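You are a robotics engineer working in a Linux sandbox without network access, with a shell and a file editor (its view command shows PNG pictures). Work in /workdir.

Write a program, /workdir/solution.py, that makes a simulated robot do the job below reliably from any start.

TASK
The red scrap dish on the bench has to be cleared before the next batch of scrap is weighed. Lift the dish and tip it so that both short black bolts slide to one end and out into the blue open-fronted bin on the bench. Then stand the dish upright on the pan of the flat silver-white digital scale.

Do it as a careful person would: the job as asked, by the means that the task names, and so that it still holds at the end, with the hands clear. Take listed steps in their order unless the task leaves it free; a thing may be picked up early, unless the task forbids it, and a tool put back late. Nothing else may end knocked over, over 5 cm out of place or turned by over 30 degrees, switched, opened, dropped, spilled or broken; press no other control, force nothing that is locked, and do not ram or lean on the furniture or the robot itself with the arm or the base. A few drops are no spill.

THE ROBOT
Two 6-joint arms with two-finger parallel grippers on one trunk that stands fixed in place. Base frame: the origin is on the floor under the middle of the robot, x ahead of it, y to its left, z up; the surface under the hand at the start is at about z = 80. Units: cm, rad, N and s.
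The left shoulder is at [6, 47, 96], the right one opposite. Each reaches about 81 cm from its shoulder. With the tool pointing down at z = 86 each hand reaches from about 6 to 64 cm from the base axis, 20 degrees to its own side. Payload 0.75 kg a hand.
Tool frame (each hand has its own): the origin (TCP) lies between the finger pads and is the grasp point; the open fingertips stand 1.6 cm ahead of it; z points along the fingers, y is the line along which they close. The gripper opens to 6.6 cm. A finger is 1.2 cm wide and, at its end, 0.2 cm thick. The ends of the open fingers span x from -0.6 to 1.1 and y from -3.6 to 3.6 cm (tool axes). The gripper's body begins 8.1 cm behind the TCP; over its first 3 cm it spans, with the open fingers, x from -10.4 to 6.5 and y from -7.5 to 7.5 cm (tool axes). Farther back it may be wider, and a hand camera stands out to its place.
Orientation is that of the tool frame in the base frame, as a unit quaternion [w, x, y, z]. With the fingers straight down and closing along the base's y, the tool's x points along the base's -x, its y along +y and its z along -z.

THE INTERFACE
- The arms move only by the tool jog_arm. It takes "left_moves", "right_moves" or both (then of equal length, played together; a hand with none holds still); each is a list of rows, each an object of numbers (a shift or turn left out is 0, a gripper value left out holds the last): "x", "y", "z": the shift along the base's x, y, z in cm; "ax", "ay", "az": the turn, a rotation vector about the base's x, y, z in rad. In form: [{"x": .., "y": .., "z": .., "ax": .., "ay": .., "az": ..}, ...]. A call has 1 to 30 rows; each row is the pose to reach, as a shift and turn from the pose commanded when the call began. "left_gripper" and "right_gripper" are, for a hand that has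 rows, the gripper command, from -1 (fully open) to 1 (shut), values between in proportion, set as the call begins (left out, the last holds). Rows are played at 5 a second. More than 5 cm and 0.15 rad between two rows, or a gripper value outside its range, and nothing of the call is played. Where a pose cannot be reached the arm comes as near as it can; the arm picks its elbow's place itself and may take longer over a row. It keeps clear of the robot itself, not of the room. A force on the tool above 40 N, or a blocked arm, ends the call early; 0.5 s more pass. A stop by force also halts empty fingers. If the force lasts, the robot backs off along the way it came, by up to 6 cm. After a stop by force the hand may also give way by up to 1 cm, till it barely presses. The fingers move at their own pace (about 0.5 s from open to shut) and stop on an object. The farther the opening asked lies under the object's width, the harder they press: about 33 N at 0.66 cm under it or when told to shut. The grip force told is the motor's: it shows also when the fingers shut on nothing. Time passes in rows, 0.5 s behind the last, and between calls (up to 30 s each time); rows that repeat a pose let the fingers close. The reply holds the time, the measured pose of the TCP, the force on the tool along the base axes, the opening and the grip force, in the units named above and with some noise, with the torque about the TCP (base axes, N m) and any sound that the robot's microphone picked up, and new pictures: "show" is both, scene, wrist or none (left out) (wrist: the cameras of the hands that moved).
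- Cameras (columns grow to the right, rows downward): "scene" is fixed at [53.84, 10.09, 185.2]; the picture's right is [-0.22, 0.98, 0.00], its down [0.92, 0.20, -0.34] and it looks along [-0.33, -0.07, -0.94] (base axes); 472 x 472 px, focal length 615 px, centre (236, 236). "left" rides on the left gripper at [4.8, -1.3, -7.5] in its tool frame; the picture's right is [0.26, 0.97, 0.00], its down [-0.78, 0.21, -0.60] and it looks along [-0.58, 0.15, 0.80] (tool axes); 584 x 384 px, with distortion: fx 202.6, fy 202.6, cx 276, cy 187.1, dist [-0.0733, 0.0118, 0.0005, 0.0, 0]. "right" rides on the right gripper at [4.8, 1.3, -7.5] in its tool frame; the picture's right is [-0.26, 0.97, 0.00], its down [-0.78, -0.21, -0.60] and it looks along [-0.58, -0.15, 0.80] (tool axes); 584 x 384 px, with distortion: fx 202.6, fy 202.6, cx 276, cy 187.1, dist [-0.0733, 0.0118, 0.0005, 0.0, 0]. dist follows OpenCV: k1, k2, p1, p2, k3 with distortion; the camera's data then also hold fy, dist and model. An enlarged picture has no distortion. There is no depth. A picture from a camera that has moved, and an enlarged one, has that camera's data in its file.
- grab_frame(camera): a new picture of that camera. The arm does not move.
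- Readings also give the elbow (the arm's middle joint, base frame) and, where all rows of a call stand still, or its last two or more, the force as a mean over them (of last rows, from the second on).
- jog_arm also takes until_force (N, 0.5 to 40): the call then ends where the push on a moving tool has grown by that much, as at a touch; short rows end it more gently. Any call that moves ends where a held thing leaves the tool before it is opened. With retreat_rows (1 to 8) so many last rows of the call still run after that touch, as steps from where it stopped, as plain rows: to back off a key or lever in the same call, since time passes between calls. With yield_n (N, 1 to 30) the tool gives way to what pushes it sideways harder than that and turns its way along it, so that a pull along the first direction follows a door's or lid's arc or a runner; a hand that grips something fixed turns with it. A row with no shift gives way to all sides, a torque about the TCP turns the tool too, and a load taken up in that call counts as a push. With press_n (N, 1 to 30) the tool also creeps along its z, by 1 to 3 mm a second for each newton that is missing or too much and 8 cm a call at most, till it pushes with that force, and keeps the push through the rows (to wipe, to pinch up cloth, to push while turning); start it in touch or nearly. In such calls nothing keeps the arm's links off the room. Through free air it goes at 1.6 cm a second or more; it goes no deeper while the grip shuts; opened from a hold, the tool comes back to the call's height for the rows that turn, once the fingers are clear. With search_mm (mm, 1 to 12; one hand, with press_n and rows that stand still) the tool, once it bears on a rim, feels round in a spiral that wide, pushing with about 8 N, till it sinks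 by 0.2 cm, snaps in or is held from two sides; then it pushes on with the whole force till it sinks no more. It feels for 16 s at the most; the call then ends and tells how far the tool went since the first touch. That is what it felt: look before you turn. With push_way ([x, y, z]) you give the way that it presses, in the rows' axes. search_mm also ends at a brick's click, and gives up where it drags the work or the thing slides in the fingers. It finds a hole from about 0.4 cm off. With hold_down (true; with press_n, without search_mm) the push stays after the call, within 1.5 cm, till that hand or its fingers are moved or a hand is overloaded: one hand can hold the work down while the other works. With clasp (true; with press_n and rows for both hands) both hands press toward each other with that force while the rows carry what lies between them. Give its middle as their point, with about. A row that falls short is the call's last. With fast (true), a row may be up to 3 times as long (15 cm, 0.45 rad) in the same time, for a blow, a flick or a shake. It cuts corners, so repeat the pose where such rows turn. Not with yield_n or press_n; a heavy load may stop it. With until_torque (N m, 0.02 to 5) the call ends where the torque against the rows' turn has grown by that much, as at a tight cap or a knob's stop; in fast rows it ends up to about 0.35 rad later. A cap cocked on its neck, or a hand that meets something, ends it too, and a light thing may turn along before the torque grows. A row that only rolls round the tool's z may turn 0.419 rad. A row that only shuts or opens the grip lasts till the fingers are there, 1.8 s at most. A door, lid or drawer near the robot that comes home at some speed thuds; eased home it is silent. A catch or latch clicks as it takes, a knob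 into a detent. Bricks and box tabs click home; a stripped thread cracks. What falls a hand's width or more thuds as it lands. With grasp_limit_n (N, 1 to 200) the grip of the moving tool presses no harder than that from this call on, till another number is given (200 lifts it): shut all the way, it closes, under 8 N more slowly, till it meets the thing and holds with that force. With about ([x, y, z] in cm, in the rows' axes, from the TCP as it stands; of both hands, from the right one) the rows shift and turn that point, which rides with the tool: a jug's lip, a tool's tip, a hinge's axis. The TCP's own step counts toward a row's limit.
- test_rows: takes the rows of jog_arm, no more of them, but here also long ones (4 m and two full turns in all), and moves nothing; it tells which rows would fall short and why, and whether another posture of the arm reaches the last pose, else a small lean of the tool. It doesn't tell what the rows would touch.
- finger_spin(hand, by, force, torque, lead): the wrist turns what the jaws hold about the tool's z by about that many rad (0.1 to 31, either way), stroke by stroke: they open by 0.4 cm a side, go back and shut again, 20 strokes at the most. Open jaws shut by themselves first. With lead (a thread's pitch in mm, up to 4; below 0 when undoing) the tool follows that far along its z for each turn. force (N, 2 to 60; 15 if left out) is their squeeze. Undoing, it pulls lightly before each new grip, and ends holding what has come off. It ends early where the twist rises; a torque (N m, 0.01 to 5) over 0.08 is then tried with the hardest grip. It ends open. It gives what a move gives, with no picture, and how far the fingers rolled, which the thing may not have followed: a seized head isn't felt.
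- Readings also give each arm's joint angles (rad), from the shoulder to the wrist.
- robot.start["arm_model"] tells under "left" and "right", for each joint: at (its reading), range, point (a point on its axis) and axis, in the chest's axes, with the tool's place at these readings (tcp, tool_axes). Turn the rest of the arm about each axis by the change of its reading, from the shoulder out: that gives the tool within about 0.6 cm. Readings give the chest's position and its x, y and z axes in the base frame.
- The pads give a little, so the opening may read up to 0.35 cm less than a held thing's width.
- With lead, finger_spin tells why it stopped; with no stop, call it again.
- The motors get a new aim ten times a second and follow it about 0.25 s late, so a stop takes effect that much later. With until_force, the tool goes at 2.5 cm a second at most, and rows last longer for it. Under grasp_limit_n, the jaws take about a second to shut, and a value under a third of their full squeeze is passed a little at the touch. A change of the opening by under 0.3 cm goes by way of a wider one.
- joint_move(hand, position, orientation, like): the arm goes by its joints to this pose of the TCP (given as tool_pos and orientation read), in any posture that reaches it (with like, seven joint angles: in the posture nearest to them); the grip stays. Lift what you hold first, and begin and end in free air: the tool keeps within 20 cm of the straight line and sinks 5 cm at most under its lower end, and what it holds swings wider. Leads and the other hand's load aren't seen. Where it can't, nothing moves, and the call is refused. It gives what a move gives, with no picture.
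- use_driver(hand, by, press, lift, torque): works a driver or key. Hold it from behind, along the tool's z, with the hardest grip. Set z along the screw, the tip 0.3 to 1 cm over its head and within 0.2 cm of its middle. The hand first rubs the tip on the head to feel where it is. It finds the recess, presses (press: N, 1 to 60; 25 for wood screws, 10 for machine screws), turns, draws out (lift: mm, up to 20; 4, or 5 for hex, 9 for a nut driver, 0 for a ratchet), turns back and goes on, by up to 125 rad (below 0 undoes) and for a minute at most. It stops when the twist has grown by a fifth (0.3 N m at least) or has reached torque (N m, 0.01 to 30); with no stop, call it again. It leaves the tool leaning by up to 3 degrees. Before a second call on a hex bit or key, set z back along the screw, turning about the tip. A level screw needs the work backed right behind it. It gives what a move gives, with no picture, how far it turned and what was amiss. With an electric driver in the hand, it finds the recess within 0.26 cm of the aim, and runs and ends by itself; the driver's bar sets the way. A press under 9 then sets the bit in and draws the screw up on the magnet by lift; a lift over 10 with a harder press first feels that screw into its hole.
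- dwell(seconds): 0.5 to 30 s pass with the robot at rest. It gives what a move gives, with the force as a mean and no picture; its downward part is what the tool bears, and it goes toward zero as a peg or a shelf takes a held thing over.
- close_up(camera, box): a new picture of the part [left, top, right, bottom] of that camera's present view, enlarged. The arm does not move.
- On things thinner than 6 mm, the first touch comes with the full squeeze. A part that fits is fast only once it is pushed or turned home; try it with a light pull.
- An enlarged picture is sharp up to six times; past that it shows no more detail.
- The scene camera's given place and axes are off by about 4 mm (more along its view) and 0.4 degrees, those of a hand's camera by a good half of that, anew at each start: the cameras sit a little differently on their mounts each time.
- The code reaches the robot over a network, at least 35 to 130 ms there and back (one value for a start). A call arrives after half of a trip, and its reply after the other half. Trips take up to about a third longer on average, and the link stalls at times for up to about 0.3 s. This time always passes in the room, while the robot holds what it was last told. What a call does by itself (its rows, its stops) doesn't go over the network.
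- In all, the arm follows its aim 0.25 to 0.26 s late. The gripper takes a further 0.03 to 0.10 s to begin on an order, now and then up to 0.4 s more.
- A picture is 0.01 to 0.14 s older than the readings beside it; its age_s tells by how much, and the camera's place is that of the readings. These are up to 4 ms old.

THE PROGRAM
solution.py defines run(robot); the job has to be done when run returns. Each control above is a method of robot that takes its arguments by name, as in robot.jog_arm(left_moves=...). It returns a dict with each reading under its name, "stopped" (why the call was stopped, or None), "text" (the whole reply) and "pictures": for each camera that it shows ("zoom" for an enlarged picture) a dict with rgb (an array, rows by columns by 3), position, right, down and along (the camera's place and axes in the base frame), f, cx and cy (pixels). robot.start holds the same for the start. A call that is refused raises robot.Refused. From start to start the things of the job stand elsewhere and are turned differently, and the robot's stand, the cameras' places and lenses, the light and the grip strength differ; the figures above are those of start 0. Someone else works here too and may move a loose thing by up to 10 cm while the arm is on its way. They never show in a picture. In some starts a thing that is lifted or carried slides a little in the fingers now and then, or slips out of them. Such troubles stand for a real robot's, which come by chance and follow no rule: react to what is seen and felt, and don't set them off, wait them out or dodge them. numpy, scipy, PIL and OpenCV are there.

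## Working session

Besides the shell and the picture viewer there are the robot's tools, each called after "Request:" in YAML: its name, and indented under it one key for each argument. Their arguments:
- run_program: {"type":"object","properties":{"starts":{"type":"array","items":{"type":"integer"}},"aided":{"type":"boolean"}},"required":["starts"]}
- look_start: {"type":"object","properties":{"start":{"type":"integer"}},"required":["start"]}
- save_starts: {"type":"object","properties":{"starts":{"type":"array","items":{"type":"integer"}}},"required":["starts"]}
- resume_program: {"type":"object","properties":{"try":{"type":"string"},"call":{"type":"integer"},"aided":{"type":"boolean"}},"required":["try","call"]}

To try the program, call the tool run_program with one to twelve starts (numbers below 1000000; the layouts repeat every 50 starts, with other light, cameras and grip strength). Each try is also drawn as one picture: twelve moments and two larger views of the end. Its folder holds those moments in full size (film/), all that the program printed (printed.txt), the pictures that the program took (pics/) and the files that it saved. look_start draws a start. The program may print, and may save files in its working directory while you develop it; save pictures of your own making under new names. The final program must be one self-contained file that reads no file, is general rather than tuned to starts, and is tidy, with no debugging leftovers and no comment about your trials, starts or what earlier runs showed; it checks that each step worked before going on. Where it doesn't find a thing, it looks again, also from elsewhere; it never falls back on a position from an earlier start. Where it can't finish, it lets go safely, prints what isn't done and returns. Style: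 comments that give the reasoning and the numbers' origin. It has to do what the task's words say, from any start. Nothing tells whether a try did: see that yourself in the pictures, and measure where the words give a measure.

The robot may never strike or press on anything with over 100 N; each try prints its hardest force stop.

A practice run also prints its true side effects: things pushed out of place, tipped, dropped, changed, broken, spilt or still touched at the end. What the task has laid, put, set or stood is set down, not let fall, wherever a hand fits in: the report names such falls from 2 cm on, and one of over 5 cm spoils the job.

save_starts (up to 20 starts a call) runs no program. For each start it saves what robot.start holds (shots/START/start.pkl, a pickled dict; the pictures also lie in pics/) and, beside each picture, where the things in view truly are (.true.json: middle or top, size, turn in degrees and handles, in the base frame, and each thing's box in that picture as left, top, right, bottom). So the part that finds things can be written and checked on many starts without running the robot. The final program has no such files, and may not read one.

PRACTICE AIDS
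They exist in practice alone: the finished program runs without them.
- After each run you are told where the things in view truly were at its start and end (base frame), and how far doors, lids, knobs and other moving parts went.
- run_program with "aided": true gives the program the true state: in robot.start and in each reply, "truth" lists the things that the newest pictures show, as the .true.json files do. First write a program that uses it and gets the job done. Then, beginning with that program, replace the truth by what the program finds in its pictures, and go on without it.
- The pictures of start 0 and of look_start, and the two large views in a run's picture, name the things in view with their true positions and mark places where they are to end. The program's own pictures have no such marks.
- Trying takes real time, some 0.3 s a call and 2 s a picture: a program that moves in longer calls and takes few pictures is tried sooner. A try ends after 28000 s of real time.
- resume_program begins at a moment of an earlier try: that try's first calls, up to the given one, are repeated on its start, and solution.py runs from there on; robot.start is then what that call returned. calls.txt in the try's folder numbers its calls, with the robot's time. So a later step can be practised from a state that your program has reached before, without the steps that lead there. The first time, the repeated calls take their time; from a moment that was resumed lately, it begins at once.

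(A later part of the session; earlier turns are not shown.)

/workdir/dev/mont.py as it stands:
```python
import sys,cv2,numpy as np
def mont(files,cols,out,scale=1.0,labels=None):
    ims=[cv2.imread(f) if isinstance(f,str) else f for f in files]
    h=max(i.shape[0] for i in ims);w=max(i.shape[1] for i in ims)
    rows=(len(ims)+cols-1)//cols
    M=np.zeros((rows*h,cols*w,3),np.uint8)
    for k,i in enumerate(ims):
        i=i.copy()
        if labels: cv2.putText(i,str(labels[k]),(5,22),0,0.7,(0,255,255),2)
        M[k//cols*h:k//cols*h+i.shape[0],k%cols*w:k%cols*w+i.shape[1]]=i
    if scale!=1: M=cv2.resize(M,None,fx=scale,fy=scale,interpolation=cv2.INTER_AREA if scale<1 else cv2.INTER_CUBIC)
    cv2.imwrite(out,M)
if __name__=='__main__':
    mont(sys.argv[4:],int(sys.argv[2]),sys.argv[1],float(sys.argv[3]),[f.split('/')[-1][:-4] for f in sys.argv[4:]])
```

Request:
run_program:
  starts: [0]
  aided: true

```text
start 0: the program ran to its end; ended at 5 s after 10 calls; force stops 0; side effects: none; picture: runs/003_start0/film.png
truly, at the start (base frame, cm): scrap dish middle [35.0, 5.0, 81.5], turned -90.0 degrees; reject bin middle [33.1, 24.4, 83.7], turned -103.0 degrees; short reject bolt middle [35.0, 6.5, 81.6], turned -90.0 degrees; short reject bolt middle [35.0, 3.5, 81.6], turned -90.0 degrees; digital scale pan top [37.8, -17.0, 81.8], turned -90.0 degrees; digital scale middle [36.0, -17.0, 80.9], turned -90.0 degrees; digital scale tare button middle [27.4, -22.5, 81.9], slid to -0.0 (shut 0.0, open 0.2); left nest clamp middle [60.5, -6.9, 88.2], turned to 0.0 degrees (shut 0.0, open 100.0); alignment pin middle [54.5, 0.0, 82.7], turned -70.0 degrees; alignment pin middle [54.5, 3.5, 82.7], turned -90.0 degrees; flange bolt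 middle [54.5, 16.0, 82.6], turned -67.0 degrees; flange bolt middle [54.5, 11.5, 82.6], turned -44.0 degrees; flange bolt middle [54.5, 20.5, 82.6], turned -90.0 degrees; flange bolt middle [58.0, 16.0, 82.6], turned 2.0 degrees; flange bolt middle [58.0, 11.5, 82.6], turned 25.0 degrees; flange bolt middle [58.0, 20.5, 82.6], turned -21.0 degrees
truly, at the end (base frame, cm): scrap dish middle [35.0, 5.0, 81.5], turned -90.0 degrees; reject bin middle [33.1, 24.4, 83.7], turned -103.0 degrees; short reject bolt middle [35.0, 6.5, 81.6], turned -90.0 degrees; short reject bolt middle [35.0, 3.5, 81.6], turned -90.0 degrees; digital scale pan top [37.8, -17.0, 81.8], turned -90.0 degrees; digital scale middle [36.0, -17.0, 80.9], turned -90.0 degrees; digital scale tare button middle [27.4, -22.5, 81.9], slid to -0.0 (shut 0.0, open 0.2); alignment pin middle [54.5, 0.0, 82.7], turned -70.0 degrees; alignment pin middle [54.5, 3.5, 82.7], turned -90.0 degrees; flange bolt middle [54.5, 11.5, 82.6], turned -44.0 degrees; left nest clamp middle [60.5, -6.9, 88.2], turned to 0.0 degrees (shut 0.0, open 100.0); flange bolt middle [54.5, 16.0, 82.6], turned -67.0 degrees; flange bolt middle [58.0, 11.5, 82.6], turned 25.0 degrees; flange bolt middle [54.5, 20.5, 82.6], turned -90.0 degrees; flange bolt middle [58.0, 16.0, 82.6], turned 2.0 degrees; bolt tray middle [58.0, 16.0, 81.8], turned -90.0 degrees
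truly, parts that move: digital scale tare button slides from 0 (shut) to 2 (open) mm: -0 at the start, -0 to -0 on the way, -0 at the end; left nest clamp turns from 0 (shut) to 100 (open) degrees: 0 at the start, 0 to 0 on the way, 0 at the end; direction switch slides from 0 (shut) to 12 (open) mm: 0 at the start, 0 to 0 on the way, 0 at the end; test bolt turns from 0 (shut) to 790 (open) degrees: 0 at the start, 0 to 0 on the way, 0 at the end
op': [37.8, -17.0, 81.8], 'size': [14.6, 14.0], 'yaw': -90.0}, {'name': 'flange bolt', 'centre': [54.5, 20.5, 82.6], 'size': [1.8, 1.5, 3.4], 'yaw': -90.0, 'tilt': 0, 'foot_top_z': [80.9, 84.3]}, {'name': 'flange bolt', 'centre': [54.5, 16.0, 82.6], 'size': [1.8, 1.5, 3.4], 'yaw': -67.0, 'tilt': 0, 'foot_top_z': [80.9, 84.3]}, {'name': 'flange bolt', 'centre': [54.5, 11.5, 82.6], 'size': [1.8, 1.5, 3.4], 'yaw': -44.0, 'tilt': 0, 'foot_top_z': [80.9, 84.3]}, {'name': 'digital scale', 'centre': [36.0, -17.0, 80.9], 'size': [17.0, 22.0, 1.8], 'yaw': -90.0, 'tilt': 0, 'foot_top_z': [80.0, 81.8]}, {'name': 'flange bolt', 'centre': [58.0, 20.5, 82.6], 'size': [1.8, 1.5, 3.4], 'yaw': -21.0, 'tilt': 0, 'foot_top_z': [80.9, 84.3]}, {'name': 'digital scale tare button', 'centre': [27.4, -22.5, 81.9], 'handles': [[27.4, -22.5, 82.1]], 'moves': 'slides', 'axis': [0.0, 0.0, -1.0], 'now': -0.0, 'shut_open': [0.0, 0.2]}, {'name': 'flange bolt', 'centre': [58.0, 16.0, 82.6], 'size': [1.8, 1.5, 3.4], 'yaw': 2.0, 'tilt': 0, 'foot_top_z': [80.9, 84.3]}, {'name': 'direction switch', 'centre': [61.4, 44.0, 107.5], 'handles': [[61.4, 43.8, 107.5]], 'moves': 'slides', 'axis': [1.0, 0.0, 0.0], 'now': 0.0, 'shut_open': [0.0, 1.2]}, {'name': 'test bolt', 'centre': [60.0, 32.5, 85.6], 'handles': [[60.0, 32.5, 85.7]], 'moves': 'turns', 'axis': [0.0, 0.0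, -1.0], 'pivot': [60.0, 32.5, 85.2], 'now': 0.0, 'shut_open': [0.0, 790.0]}, {'name': 'bolt tray', 'centre': [58.0, 16.0, 81.8], 'size': [15.0, 11.0, 3.6], 'yaw': -90.0, 'tilt': 0, 'foot_top_z': [80.0, 83.6]}, {'name': 'flange bolt', 'centre': [58.0, 11.5, 82.6], 'size': [1.8, 1.5, 3.4], 'yaw': 25.0, 'tilt': 0, 'foot_top_z': [80.9, 84.3]}], 'pictures': {}}
clock: 4.8
left_tool_pos: [31.83, 22.35, 106.63]
left_orientation: [-0.01, 0.001, 1.0, 0.009]
left_contact_force: [11.1, -11.6, 5.9]
left_torque: [0.23, 0.18, 0.05]
left_gripper_width: 6.6
left_gripper_force: 0.1
left_joint angles: [0.763, 0.01, 0.0, 1.539, 0.0, 1.62, 0.759]
left_elbow: [10.36, 42.86, 125.86]
right_tool_pos: [32.22, -1.87, 96.37]
right_orientation: [-0.007, 0.0, 0.983, 0.183]
right_contact_force: [10.3, 15.4, 1.1]
right_torque: [-0.23, 0.1, 0.06]
right_gripper_width: 0.01
right_gripper_force: 25.9
right_joint angles: [0.962, 0.393, 0.0, 1.395, 0.251, 1.07, 0.869]
right_elbow: [15.65, -33.4, 121.42]
right joints allow a turn about the tool's z of: [2.094, -3.84]
chest position: [0.0, -0.01, 96.01]
chest axes: [[1.0, 0.0, 0.0], [0.0, 1.0, 0.0], [0.0, 0.0, 1.0]]
taken
```

```bash
cd /workdir; ls runs/003_start0 runs/003_start0/*/; cat runs/003_start0/calls.txt; grep -v "^\[{" runs/003_start0/printed.txt | cut -c1-900 | head -70
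```

```text
runs/003_start0:
calls.txt
film
film.png
pics
printed.txt
solution.py

runs/003_start0/film/:
00_0s.png
01_0s.png
02_2s.png
03_2s.png
04_2s.png
05_2s.png
06_5s.png
07_5s.png
08_5s.png
09_5s.png
10_5s.png
11_5s.png

runs/003_start0/pics/:
000_left.json
000_left.png
000_right.json
000_right.png
000_scene.json
000_scene.png
001_zoom.json
001_zoom.png
002_zoom.json
002_zoom.png
003_zoom.json
003_zoom.png
004_zoom.json
004_zoom.png
005_zoom.json
005_zoom.png
006_left.json
006_left.png
006_scene.json
006_scene.png
008_right.json
008_right.png
008_scene.json
008_scene.png
009_zoom.json
009_zoom.png
010_left.json
010_left.png
1 0.1 s close_up
2 0.2 s close_up
3 0.3 s close_up
4 0.5 s close_up
5 0.6 s close_up
6 2.4 s jog_arm
7 2.5 s test_rows
8 4.8 s jog_arm
9 4.9 s close_up
10 5.0 s grab_frame
5.90 times; it has an f, cx and cy of its own {'position': array([ 53.84,  10.09, 185.2 ]), 'right': array([-0.217 ,  0.9762,  0.    ]), 'down': array([ 0.9188,  0.2043, -0.3379]), 'along': array([-0.3298, -0.0733, -0.9412]), 'f': 3627.3, 'cx': 271.4, 'cy': -342.2, 'age_s': 0.125, 'rgb': (472, 472, 3)} dict_keys(['stopped', 'text', '5.90 times; it has an f, cx and cy of its own', 'truth', 'pictures'])
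3.63 times; it has an f, cx and cy of its own {'position': array([ 53.84,  10.09, 185.2 ]), 'right': array([-0.217 ,  0.9762,  0.    ]), 'down': array([ 0.9188,  0.2043, -0.3379]), 'along': array([-0.3298, -0.0733, -0.9412]), 'f': 2232.2, 'cx': -159.8, 'cy': -159.8, 'age_s': 0.112, 'rgb': (472, 472, 3)} dict_keys(['stopped', 'text', '3.63 times; it has an f, cx and cy of its own', 'truth', 'pictures'])
2.78 times; it has an f, cx and cy of its own {'position': array([ 53.84,  10.09, 185.2 ]), 'right': array([-0.217 ,  0.9762,  0.    ]), 'down': array([ 0.9188,  0.2043, -0.3379]), 'along': array([-0.3298, -0.0733, -0.9412]), 'f': 1707.0, 'cx': 602.5, 'cy': 22.2, 'age_s': 0.098, 'rgb': (472, 472, 3)} dict_keys(['stopped', 'text', '2.78 times; it has an f, cx and cy of its own', 'truth', 'pictures'])
4.44 times; it has an f, cx and cy of its own {'position': array([ 23.84,  -4.13, 120.56]), 'right': array([ 0.2547,  0.967 , -0.0124]), 'down': array([ 0.7803, -0.1979,  0.5933]), 'along': array([ 0.5711, -0.1607, -0.805 ]), 'f': 899.8, 'cx': -18.6, 'cy': 613.3, 'age_s': 0.04, 'rgb': (385, 584, 3)} dict_keys(['stopped', 'text', '4.44 times; it has an f, cx and cy of its own', 'truth', 'pictures'])
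4.55 times; it has an f, cx and cy of its own {'position': array([ 21.03,  12.12, 120.76]), 'right': array([-0.2544,  0.967 ,  0.0111]), 'down': array([0.779 , 0.198 , 0.5949]), 'along': array([ 0.5732,  0.16  , -0.8037]), 'f': 921.2, 'cx': 565.0, 'cy': 535.8, 'age_s': 0.039, 'rgb': (385, 584, 3)} dict_keys(['stopped', 'text', '4.55 times; it has an f, cx and cy of its own', 'truth', 'pictures'])
clock: 2.4
left_tool_pos: [31.82, 22.25, 106.68]
left_orientation: [-0.01, 0.001, 1.0, 0.009]
left_contact_force: [12.5, -12.9, 5.8]
left_torque: [0.22, 0.19, 0.02]
left_gripper_width: 6.6
left_gripper_force: 0.0
left_joint angles: [0.764, 0.01, 0.0, 1.536, 0.0, 1.621, 0.761]
left_elbow: [10.79, 42.52, 125.97]
right_tool_pos: [28.53, -5.5, 112.98]
right_orientation: [-0.003, -0.001, 1.0, -0.007]
right_contact_force: [7.0, 12.3, 9.8]
right_torque: [-0.23, 0.22, 0.03]
right_gripper_width: 6.59
right_gripper_force: 0.0
right_joint angles: [1.073, 0.6, 0.0, 0.424, 0.002, 2.131, 1.072]
right_elbow: [16.46, -27.88, 117.22]
left joints allow a turn about the tool's z of: [3.665, -2.269]
chest position: [0.0, -0.01, 96.01]
chest axes: [[1.0, 0.0, 0.0], [0.0, 1.0, 0.0], [0.0, 0.0, 1.0]]
dict_keys(['stopped', 'text', 'clock', 'left_tool_pos', 'left_orientation', 'left_contact_force', 'left_torque', 'left_gripper_width', 'left_gripper_force', 'left_joint angles', 'left_elbow', 'right_tool_pos', 'right_orientation', 'right_contact_force', 'right_torque', 'right_gripper_width', 'right_gripper_force', 'right_joint angles', 'right_elbow', "left joints allow a turn about the tool's z of", 'chest position', 'chest axes', 'truth', 'pictures'])
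{'stopped': None, 'text': 'left hand would fall short: row 1 (row 1: the arm would meet the other arm; short by 22.9 cm and 0.0 rad; no clear posture reaches the last pose from here)', 'left hand would fall short': 'row 1 (row 1: the arm would meet the other arm; short by 22.9 cm and 0.0 rad; no clear posture reaches the last pose from here)', 'truth': [{'name': 'scrap dish', 'centre': [35.0, 5.0, 81.5], 'size': [10.0, 8.0, 3.0], 'yaw': -90.0, 'tilt': 0, 'foot_top_z': [80.0, 83.0]}, {'name': 'reject bin', 'centre': [33.1, 24.4, 83.7], 'size': [11.5, 16.5, 7.5], 'yaw': -103.0, 'tilt': 0, 'foot_top_z': [80.0, 87.5]}, {'name': 'short reject bolt', 'centre': [35.0, 6.5, 81.6], 'size': [1.8, 1.5, 2.5], 'yaw': -90.0, 'tilt': 0, 'foot_top_z': [80.4, 82.9]}, {'name': 'short reject bolt', 'centre': [35.0, 3.5, 81.6], 'size': [1.8, 1.5, 2.5], 'yaw': -90.0, 'tilt': 0, 'foot_top_z': [80.4, 82.9]}, {
clock: 4.8
left_tool_pos: [31.83, 22.35, 106.63]
left_orientation: [-0.01, 0.001, 1.0, 0.009]
left_contact_force: [11.1, -11.6, 5.9]
left_torque: [0.23, 0.18, 0.05]
left_gripper_width: 6.6
left_gripper_force: 0.1
left_joint angles: [0.763, 0.01, 0.0, 1.539, 0.0, 1.62, 0.759]
left_elbow: [10.36, 42.86, 125.86]
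right_tool_pos: [32.22, -1.87, 96.37]
right_orientation: [-0.007, 0.0, 0.983, 0.183]
right_contact_force: [10.3, 15.4, 1.1]
right_torque: [-0.23, 0.1, 0.06]
right_gripper_width: 0.01
right_gripper_force: 25.9
right_joint angles: [0.962, 0.393, 0.0, 1.395, 0.251, 1.07, 0.869]
right_elbow: [15.65, -33.4, 121.42]
right joints allow a turn about the tool's z of: [2.094, -3.84]
chest position: [0.0, -0.01, 96.01]
chest axes: [[1.0, 0.0, 0.0], [0.0, 1.0, 0.0], [0.0, 0.0, 1.0]]
taken
```

```bash
cd /workdir; P=runs/003_start0/pics; python3 dev/mont.py dev/m.png 3 1 $P/001_zoom.png $P/002_zoom.png $P/003_zoom.png $P/004_zoom.png $P/005_zoom.png $P/008_right.png $P/008_scene.png $P/009_zoom.png $P/010_left.png
```

```text
(no output)
```

View /workdir/dev/m.png

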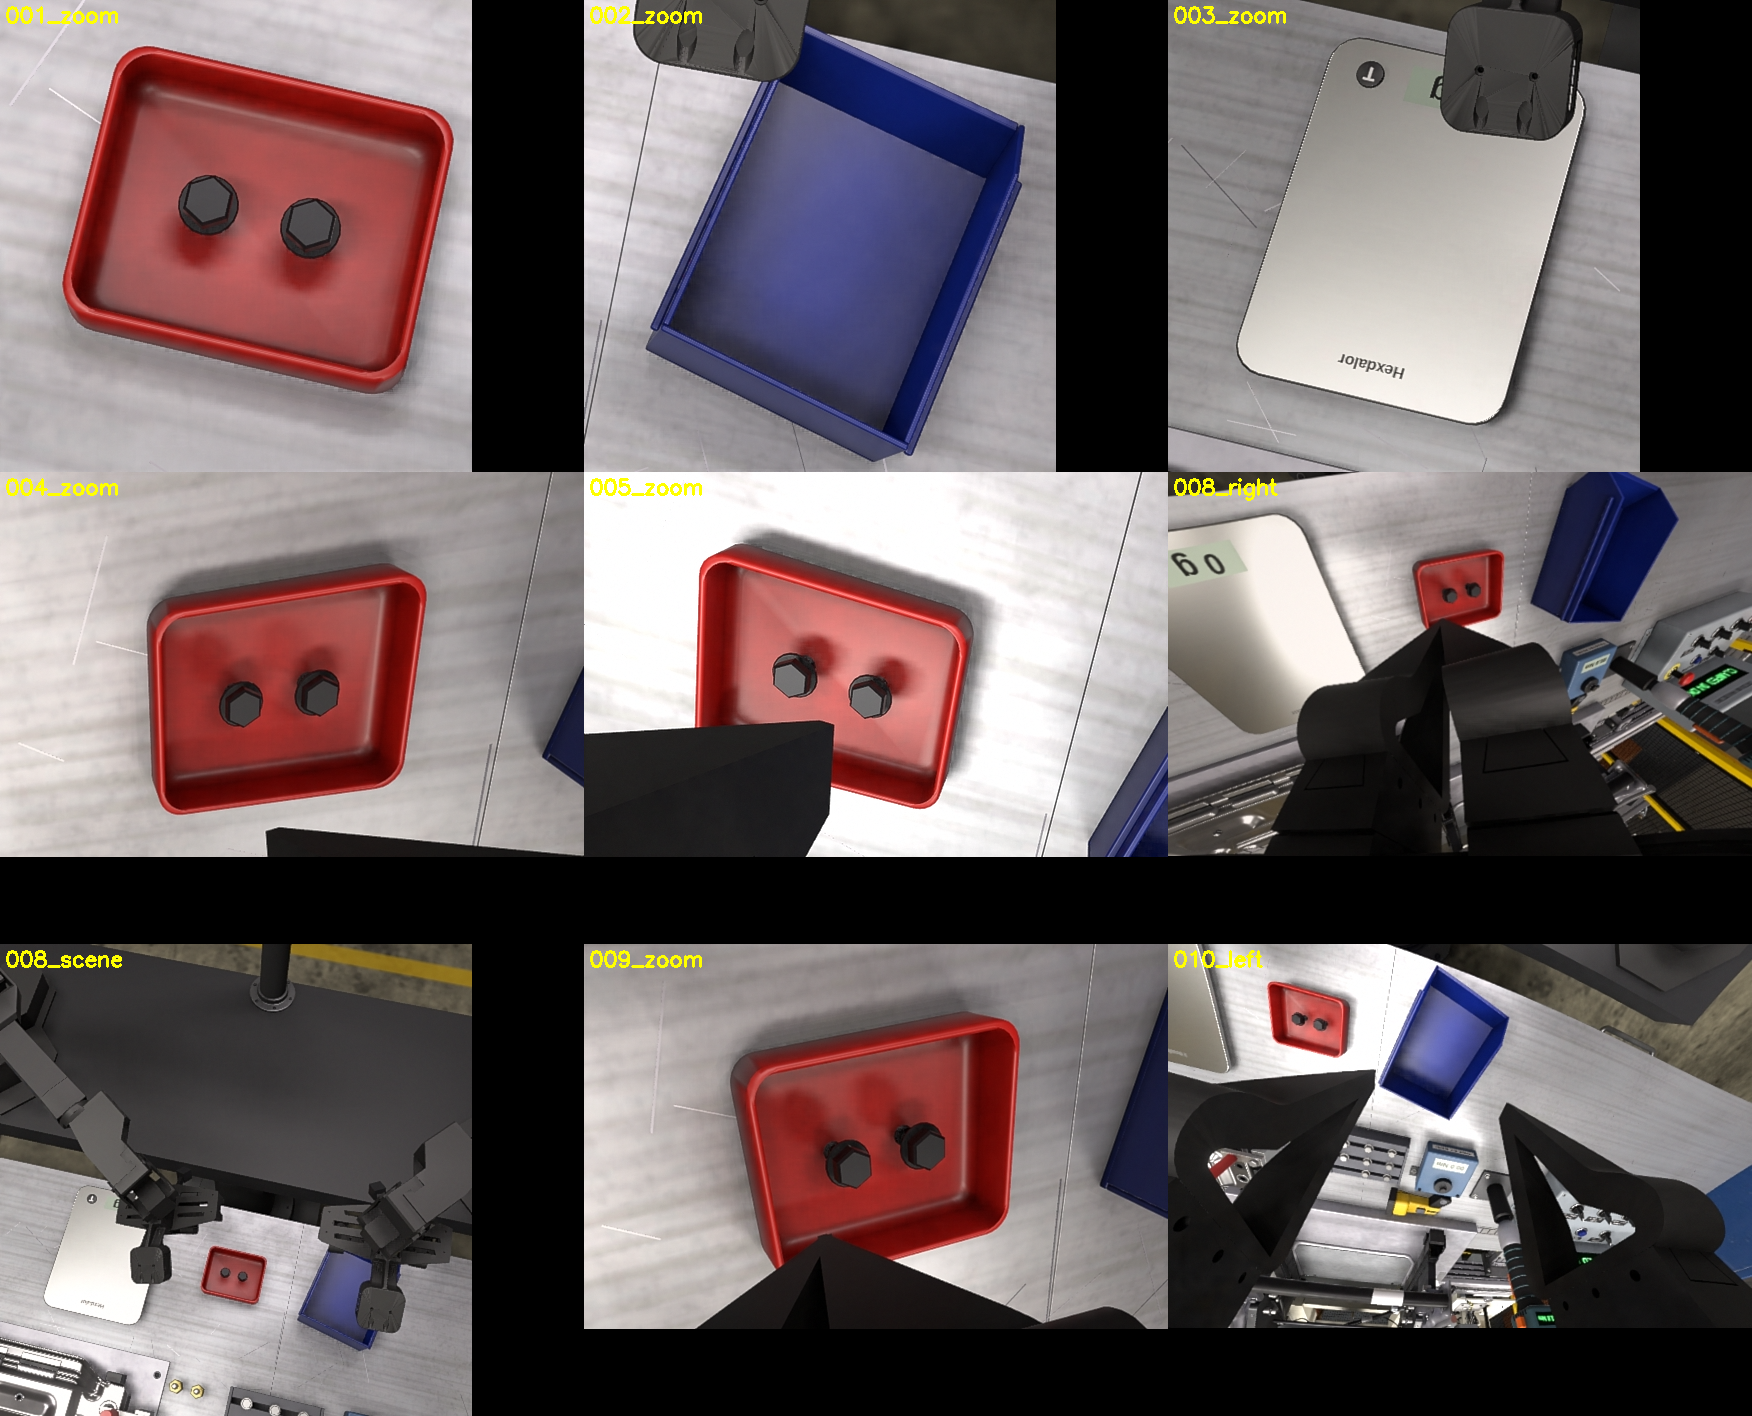

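View /workdir/runs/003_start0/film.png

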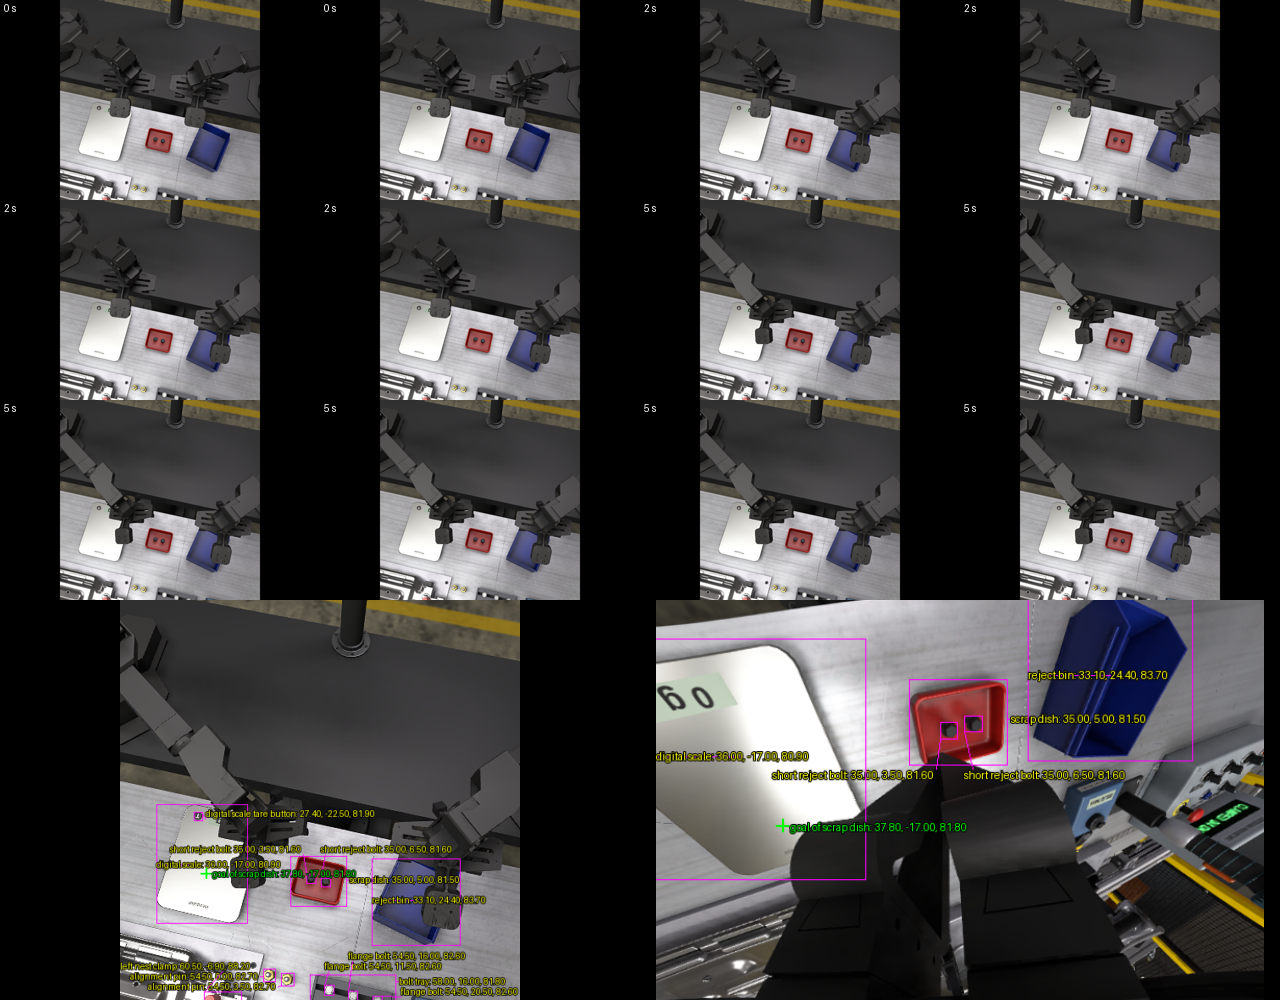

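```bash
cd /workdir; cat > dev/kin.py <<'E'
import numpy as np,pickle
from scipy.spatial.transform import Rotation as Rot
s=pickle.load(open('/workdir/shots/0/start.pkl','rb'))
def fk(m,q):
    R=np.eye(3);t=np.zeros(3);pts=[];ax=[]
    for a,p,at,qi in zip(np.array(m['axis']),np.array(m['point']),m['at'],q):
        pts.append(R@p+t);ax.append(R@a)
        if a.any():
            r=Rot.from_rotvec(a/np.linalg.norm(a)*(qi-at)).as_matrix()
            t=R@(p-r@p)+t;R=R@r
    return R@m['tcp']+t+[0,0,96],R@np.array(m['tool_axes']).T,np.array(pts)+[0,0,96],np.array(ax)
if __name__=='__main__':
    np.set_printoptions(precision=3,suppress=True)
    for h in ['left','right']:
        p,R,pts,ax=fk(s['arm_model'][h],np.zeros(7))
        print(h,p,'\n',R,'\n',pts,'\n',ax)
    p,R,pts,ax=fk(s['arm_model']['right'],[0.962, 0.393, 0.0, 1.395, 0.251, 1.07, 0.869])
    print(p,Rot.from_matrix(R).as_quat(scalar_first=True),pts[3])
E
python3 dev/kin.py
cat > solution.py <<'E'
import numpy as np, pickle
from scipy.spatial.transform import Rotation as Rot
def proj(p,X):
    d=np.array(X)-p['position']
    return p['cx']+p['f']*d@p['right']/(d@p['along']),p['cy']+p['f']*d@p['down']/(d@p['along'])
def run(robot):
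    s=robot.start
    log=[]
    robot.jog_arm(right_moves=[{'y':-3.0*i} for i in range(1,11)])
    sc=s['pictures']['scene']
    P=np.array([38,0,104.])
    v=sc['position']-P; v/=np.linalg.norm(v)
    z=np.array([0.4,-0.9,0]); z-=v*(z@v); z/=np.linalg.norm(z)
    for k,(x,g) in enumerate([(-v,-1),(-v,0.2),(np.cross(z,v),0.2)]):
        R=np.c_[x,np.cross(z,x),z]
        r=robot.joint_move(hand='left',position=list(P),orientation=list(Rot.from_matrix(R).as_quat(scalar_first=True)))
        r=robot.jog_arm(left_moves=[{}]*4,left_gripper=g,show='both')
        print(r['text'])
        u,w=proj(sc,P-10*z);h=115
        zz=robot.close_up(camera='scene',box=[int(u-h),int(w-h),int(u+h),int(w+h)])
        log.append((r,zz))
    pickle.dump(log,open('geo.pkl','wb'))
E
```

```text
left [ 11.949  47.004 175.977] 
 [[ 1.     0.001 -0.001]
 [-0.001  1.     0.   ]
 [ 0.001 -0.     1.   ]] 
 [[  6.     47.     91.2  ]
 [  6.     47.     96.   ]
 [  6.     47.     96.   ]
 [ 11.951  46.998 126.001]
 [ 11.952  47.004 146.009]
 [ 11.957  46.998 156.006]
 [ 11.957  47.004 166.476]] 
 [[ 0.  0. -1.]
 [ 0.  1.  0.]
 [ 0.  0.  0.]
 [ 0.  1. -0.]
 [-0. -0. -1.]
 [ 0.  1. -0.]
 [-0. -0. -1.]]
right [ 11.945 -47.001 175.973] 
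 [[ 1.    -0.001 -0.001]
 [ 0.001  1.    -0.   ]
 [ 0.001  0.     1.   ]] 
 [[  6.    -47.     91.19 ]
 [  6.    -47.     96.   ]
 [  6.    -47.     96.   ]
 [ 11.952 -47.002 126.001]
 [ 11.951 -47.002 146.005]
 [ 11.953 -47.005 156.001]
 [ 11.954 -47.001 166.472]] 
 [[ 0.  0.  1.]
 [-0.  1.  0.]
 [ 0.  0.  0.]
 [-0.  1. -0.]
 [-0. -0.  1.]
 [-0.  1.  0.]
 [ 0. -0.  1.]]
[32.166 -1.861 96.332] [-0.007 -0.001  0.983  0.183] [ 15.716 -33.065 121.435]
```

Request:
run_program:
  starts: [0]

```text
start 0: the program ran to its end; ended at 14 s after 10 calls; force stops 0; side effects: none; picture: runs/004_start0/film.png
truly, at the start (base frame, cm): scrap dish middle [35.0, 5.0, 81.5], turned -90.0 degrees; reject bin middle [33.1, 24.4, 83.7], turned -103.0 degrees; short reject bolt middle [35.0, 6.5, 81.6], turned -90.0 degrees; short reject bolt middle [35.0, 3.5, 81.6], turned -90.0 degrees; digital scale pan top [37.8, -17.0, 81.8], turned -90.0 degrees; digital scale middle [36.0, -17.0, 80.9], turned -90.0 degrees; digital scale tare button middle [27.4, -22.5, 81.9], slid to -0.0 (shut 0.0, open 0.2); left nest clamp middle [60.5, -6.9, 88.2], turned to 0.0 degrees (shut 0.0, open 100.0); alignment pin middle [54.5, 0.0, 82.7], turned -70.0 degrees; alignment pin middle [54.5, 3.5, 82.7], turned -90.0 degrees; flange bolt middle [54.5, 16.0, 82.6], turned -67.0 degrees; flange bolt middle [54.5, 11.5, 82.6], turned -44.0 degrees; flange bolt middle [54.5, 20.5, 82.6], turned -90.0 degrees; flange bolt middle [58.0, 16.0, 82.6], turned 2.0 degrees; flange bolt middle [58.0, 11.5, 82.6], turned 25.0 degrees; flange bolt middle [58.0, 20.5, 82.6], turned -21.0 degrees
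truly, at the end (base frame, cm): scrap dish middle [35.0, 5.0, 81.5], turned -90.0 degrees; reject bin middle [33.1, 24.4, 83.7], turned -103.0 degrees; short reject bolt middle [35.0, 6.5, 81.6], turned -90.0 degrees; short reject bolt middle [35.0, 3.5, 81.6], turned -90.0 degrees; digital scale pan top [37.8, -17.0, 81.8], turned -90.0 degrees; alignment pin middle [54.5, 0.0, 82.7], turned -70.0 degrees; alignment pin middle [54.5, 3.5, 82.7], turned -90.0 degrees; left nest clamp middle [60.5, -6.9, 88.2], turned to 0.0 degrees (shut 0.0, open 100.0); flange bolt middle [54.5, 11.5, 82.6], turned -44.0 degrees; digital scale middle [36.0, -17.0, 80.9], turned -90.0 degrees; flange bolt middle [58.0, 11.5, 82.6], turned 25.0 degrees; flange bolt middle [54.5, 16.0, 82.6], turned -67.0 degrees; flange bolt middle [54.5, 20.5, 82.6], turned -90.0 degrees; bolt tray middle [58.0, 16.0, 81.8], turned -90.0 degrees; digital scale tare button middle [27.4, -22.5, 81.9], slid to -0.0 (shut 0.0, open 0.2); flange bolt middle [61.5, 16.0, 82.6], turned 71.0 degrees
truly, parts that move: digital scale tare button slides from 0 (shut) to 2 (open) mm: -0 at the start, -0 to -0 on the way, -0 at the end; left nest clamp turns from 0 (shut) to 100 (open) degrees: 0 at the start, 0 to 0 on the way, 0 at the end; right nest clamp turns from 0 (shut) to 100 (open) degrees: 0 at the start, 0 to 0 on the way, 0 at the end
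force: [0.4, -2.5, 6.4]
left_mean force: [0.51, -3.14, 6.06]
left_torque: [0.28, 0.17, 0.16]
left_gripper_width: 6.6
left_gripper_force: 0.0
left_joint angles: [0.885, 0.304, 0.0, 1.977, -0.38, -0.768, 0.511]
left_elbow: [15.55, 35.81, 122.77]
right_tool_pos: [28.88, -35.66, 113.58]
right_orientation: [-0.006, 0.0, 1.0, -0.001]
right_contact_force: [6.6, 5.5, 3.7]
right_mean force: [7.82, 4.6, 3.72]
right_torque: [0.04, -0.27, -0.03]
right_gripper_width: 6.59
right_gripper_force: 0.1
right_joint angles: [0.456, -0.305, 0.0, 1.635, 0.005, 1.824, 0.457]
right_elbow: [3.01, -48.49, 126.39]
left joints allow a turn about the tool's z of: [3.491, -2.443]
chest position: [0.0, -0.01, 96.01]
chest axes: [[1.0, 0.0, 0.0], [0.0, 1.0, 0.0], [0.0, 0.0, 1.0]]
clock: 10.3
left_tool_pos: [37.94, -0.09, 103.58]
left_orientation: [0.552, 0.311, 0.628, -0.452]
left_contact_force: [0.2, -2.2, 5.5]
left_mean force: [-0.14, -2.17, 5.58]
left_torque: [0.23, 0.19, 0.14]
left_gripper_width: 2.6
left_gripper_force: 0.0
left_joint angles: [0.883, 0.304, 0.0, 1.979, -0.382, -0.768, 0.511]
left_elbow: [15.55, 35.81, 122.77]
right_tool_pos: [28.85, -35.68, 113.57]
right_orientation: [-0.006, 0.0, 1.0, -0.001]
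right_contact_force: [8.8, 4.2, 4.6]
right_mean force: [8.64, 4.69, 5.08]
right_torque: [0.01, -0.14, -0.05]
right_gripper_width: 6.59
right_gripper_force: 0.1
right_joint angles: [0.456, -0.307, 0.0, 1.637, 0.005, 1.824, 0.457]
right_elbow: [3.01, -48.49, 126.39]
left joints allow a turn about the tool's z of: [3.491, -2.443]
chest position: [0.0, -0.01, 96.01]
chest axes: [[1.0, 0.0, 0.0], [0.0, 1.0, 0.0], [0.0, 0.0, 1.0]]
clock: 13.9
left_tool_pos: [37.94, -0.03, 103.54]
left_orientation: [-0.073, 0.223, -0.663, 0.71]
left_contact_force: [1.3, -1.7, 5.2]
left_mean force: [2.05, -2.57, 6.24]
left_torque: [0.38, 0.05, 0.07]
left_gripper_width: 2.6
left_gripper_force: 0.2
left_joint angles: [0.883, 0.305, 0.0, 1.981, -0.379, -0.775, 2.075]
left_elbow: [15.39, 35.65, 122.83]
right_tool_pos: [28.82, -35.7, 113.55]
right_orientation: [-0.007, 0.0, 1.0, -0.001]
right_contact_force: [7.6, 4.0, 3.3]
right_mean force: [7.24, 3.66, 3.59]
right_torque: [-0.03, -0.1, -0.04]
right_gripper_width: 6.59
right_gripper_force: 0.1
right_joint angles: [0.456, -0.307, 0.0, 1.639, 0.005, 1.824, 0.457]
right_elbow: [2.86, -48.56, 126.67]
left joints allow a turn about the tool's z of: [5.061, -0.873]
chest position: [0.0, -0.01, 96.01]
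chest axes: [[1.0, 0.0, 0.0], [0.0, 1.0, 0.0], [0.0, 0.0, 1.0]]
```

```bash
cd /workdir; cat > dev/geo.py <<'E'
import pickle,numpy as np,cv2,sys
sys.path.insert(0,'dev')
from mont import mont
from scipy.spatial.transform import Rotation as Rot
log=pickle.load(open('runs/004_start0/geo.pkl','rb'))
out=[]
for k,(r,z) in enumerate(log):
    p=z['pictures']['zoom']
    R=Rot.from_quat(r['left_orientation'],scalar_first=True).as_matrix();t=np.array(r['left_tool_pos'])
    S=28
    zz,aa=np.meshgrid(np.arange(-26*S,4*S)/S,np.arange(-12*S,12*S)/S)
    X=t+zz[...,None]*R[:,2]+aa[...,None]*R[:,1 if k<2 else 0]
    d=X-p['position'];u=p['cx']+p['f']*(d@p['right'])/(d@p['along']);v=p['cy']+p['f']*(d@p['down'])/(d@p['along'])
    im=cv2.remap(p['rgb'][...,::-1],u.astype('f'),v.astype('f'),cv2.INTER_CUBIC)
    im=(255*(im/255.)**0.55).astype('uint8')
    for i in range(-26,4,2):
        cv2.line(im,((i+26)*S,0),((i+26)*S,24*S),(0,255,255) if i==0 else (0,160,0),1);cv2.putText(im,str(i),((i+26)*S+2,24*S-4),0,0.4,(0,0,255))
    for i in range(-12,12,2):
        cv2.line(im,(0,(i+12)*S),(30*S,(i+12)*S),(0,255,255) if i==0 else (0,160,0),1);cv2.putText(im,str(i),(2,(i+12)*S-2),0,0.4,(0,0,255))
    out.append(im)
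mont(out,2,'dev/m.png')
E
python3 dev/geo.py
```

```text
(no output)
```

View /workdir/dev/m.png

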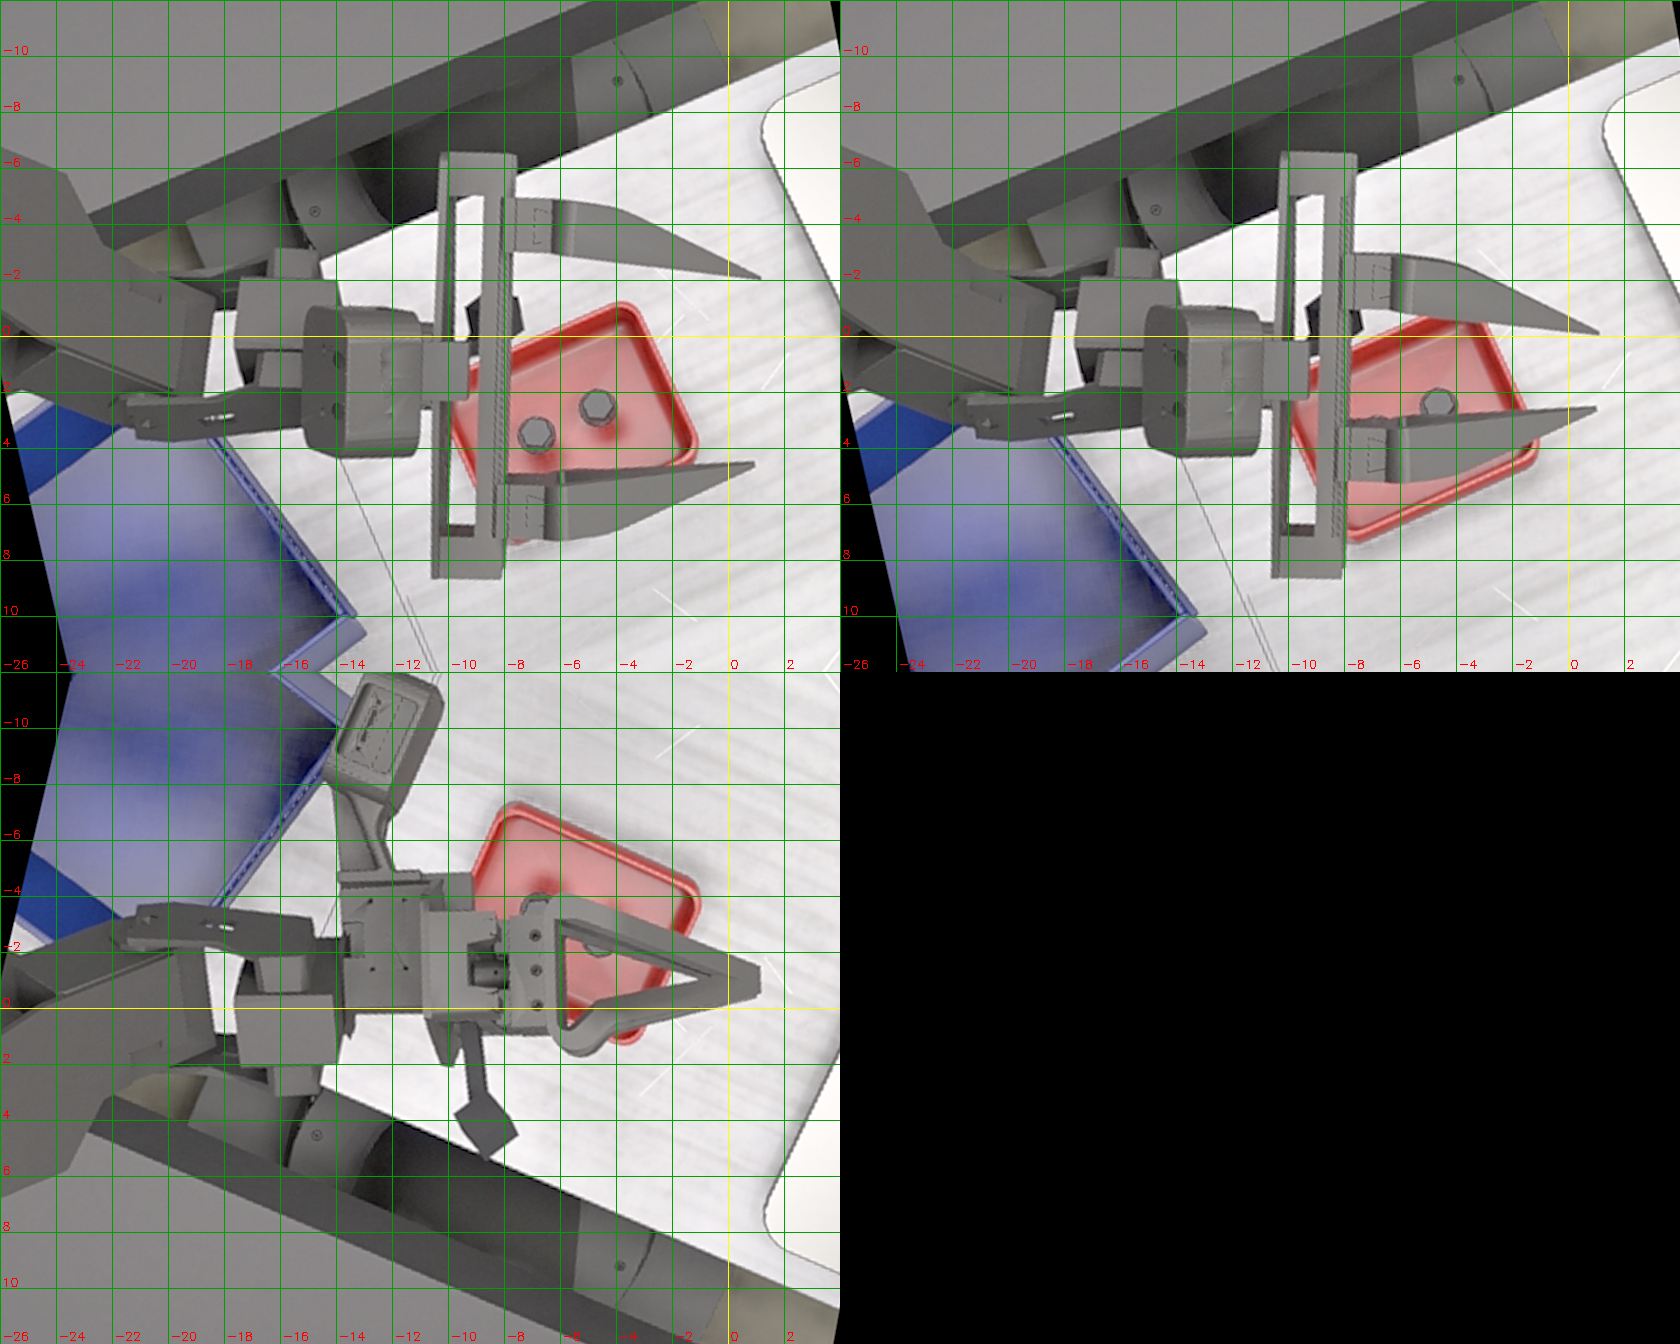

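```bash
cd /workdir; cat > dev/util.py <<'E'
import json,cv2,numpy as np,pickle,glob,os
np.set_printoptions(precision=2,suppress=True,linewidth=160)
def load(path):
    p=json.load(open(path[:-4]+'.json'))
    p={k:(np.array(v) if isinstance(v,list) else v) for k,v in p.items()}
    p['rgb']=cv2.imread(path)[...,::-1].copy()
    return p
def start(i): return pickle.load(open(f'/workdir/shots/{i}/start.pkl','rb'))
def truth(i):
    t={}
    for c in ['scene','left','right']:
        for th in json.load(open(f'/workdir/shots/{i}/pics/000_{c}.true.json'))['things']: t[th['name']]=th
    return t
E
cat > dev/t1.py <<'E'
import sys;sys.path.insert(0,'dev')
from util import *
from mont import mont
out=[]
for n in ['001','002','004','005','009']:
    p=load(f'runs/003_start0/pics/{n}_zoom.png')
    a=p['rgb'].astype('f');r,g,b=a[...,0],a[...,1],a[...,2]
    red=(r-np.maximum(g,b))/(r+15); blue=(b-np.maximum(r,g))/(b+15)
    m=blue if n=='002' else red
    out.append(cv2.applyColorMap((np.clip(m,0,1)*255).astype('uint8'),cv2.COLORMAP_JET))
# top view of dish at rim height
def rect(p,c,half,z,S):
    yy,xx=np.meshgrid(np.arange(-half*S,half*S)/S,np.arange(-half*S,half*S)/S)
    X=np.stack([c[0]+xx,c[1]+yy,0*xx+z],-1);d=X-p['position']
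    u=p['cx']+p['f']*(d@p['right'])/(d@p['along']);v=p['cy']+p['f']*(d@p['down'])/(d@p['along'])
    im=cv2.remap(p['rgb'][...,::-1].copy(),u.astype('f'),v.astype('f'),cv2.INTER_CUBIC)
    for i in range(0,2*half*S,S):
        im[i,::3]=(0,255,0);im[::3,i]=(0,255,0)
    return im
out.append(rect(load('runs/003_start0/pics/001_zoom.png'),(35,5),6,83,48))
mont(out,3,'dev/m.png')
E
python3 dev/t1.py
```

```text
(no output)
```

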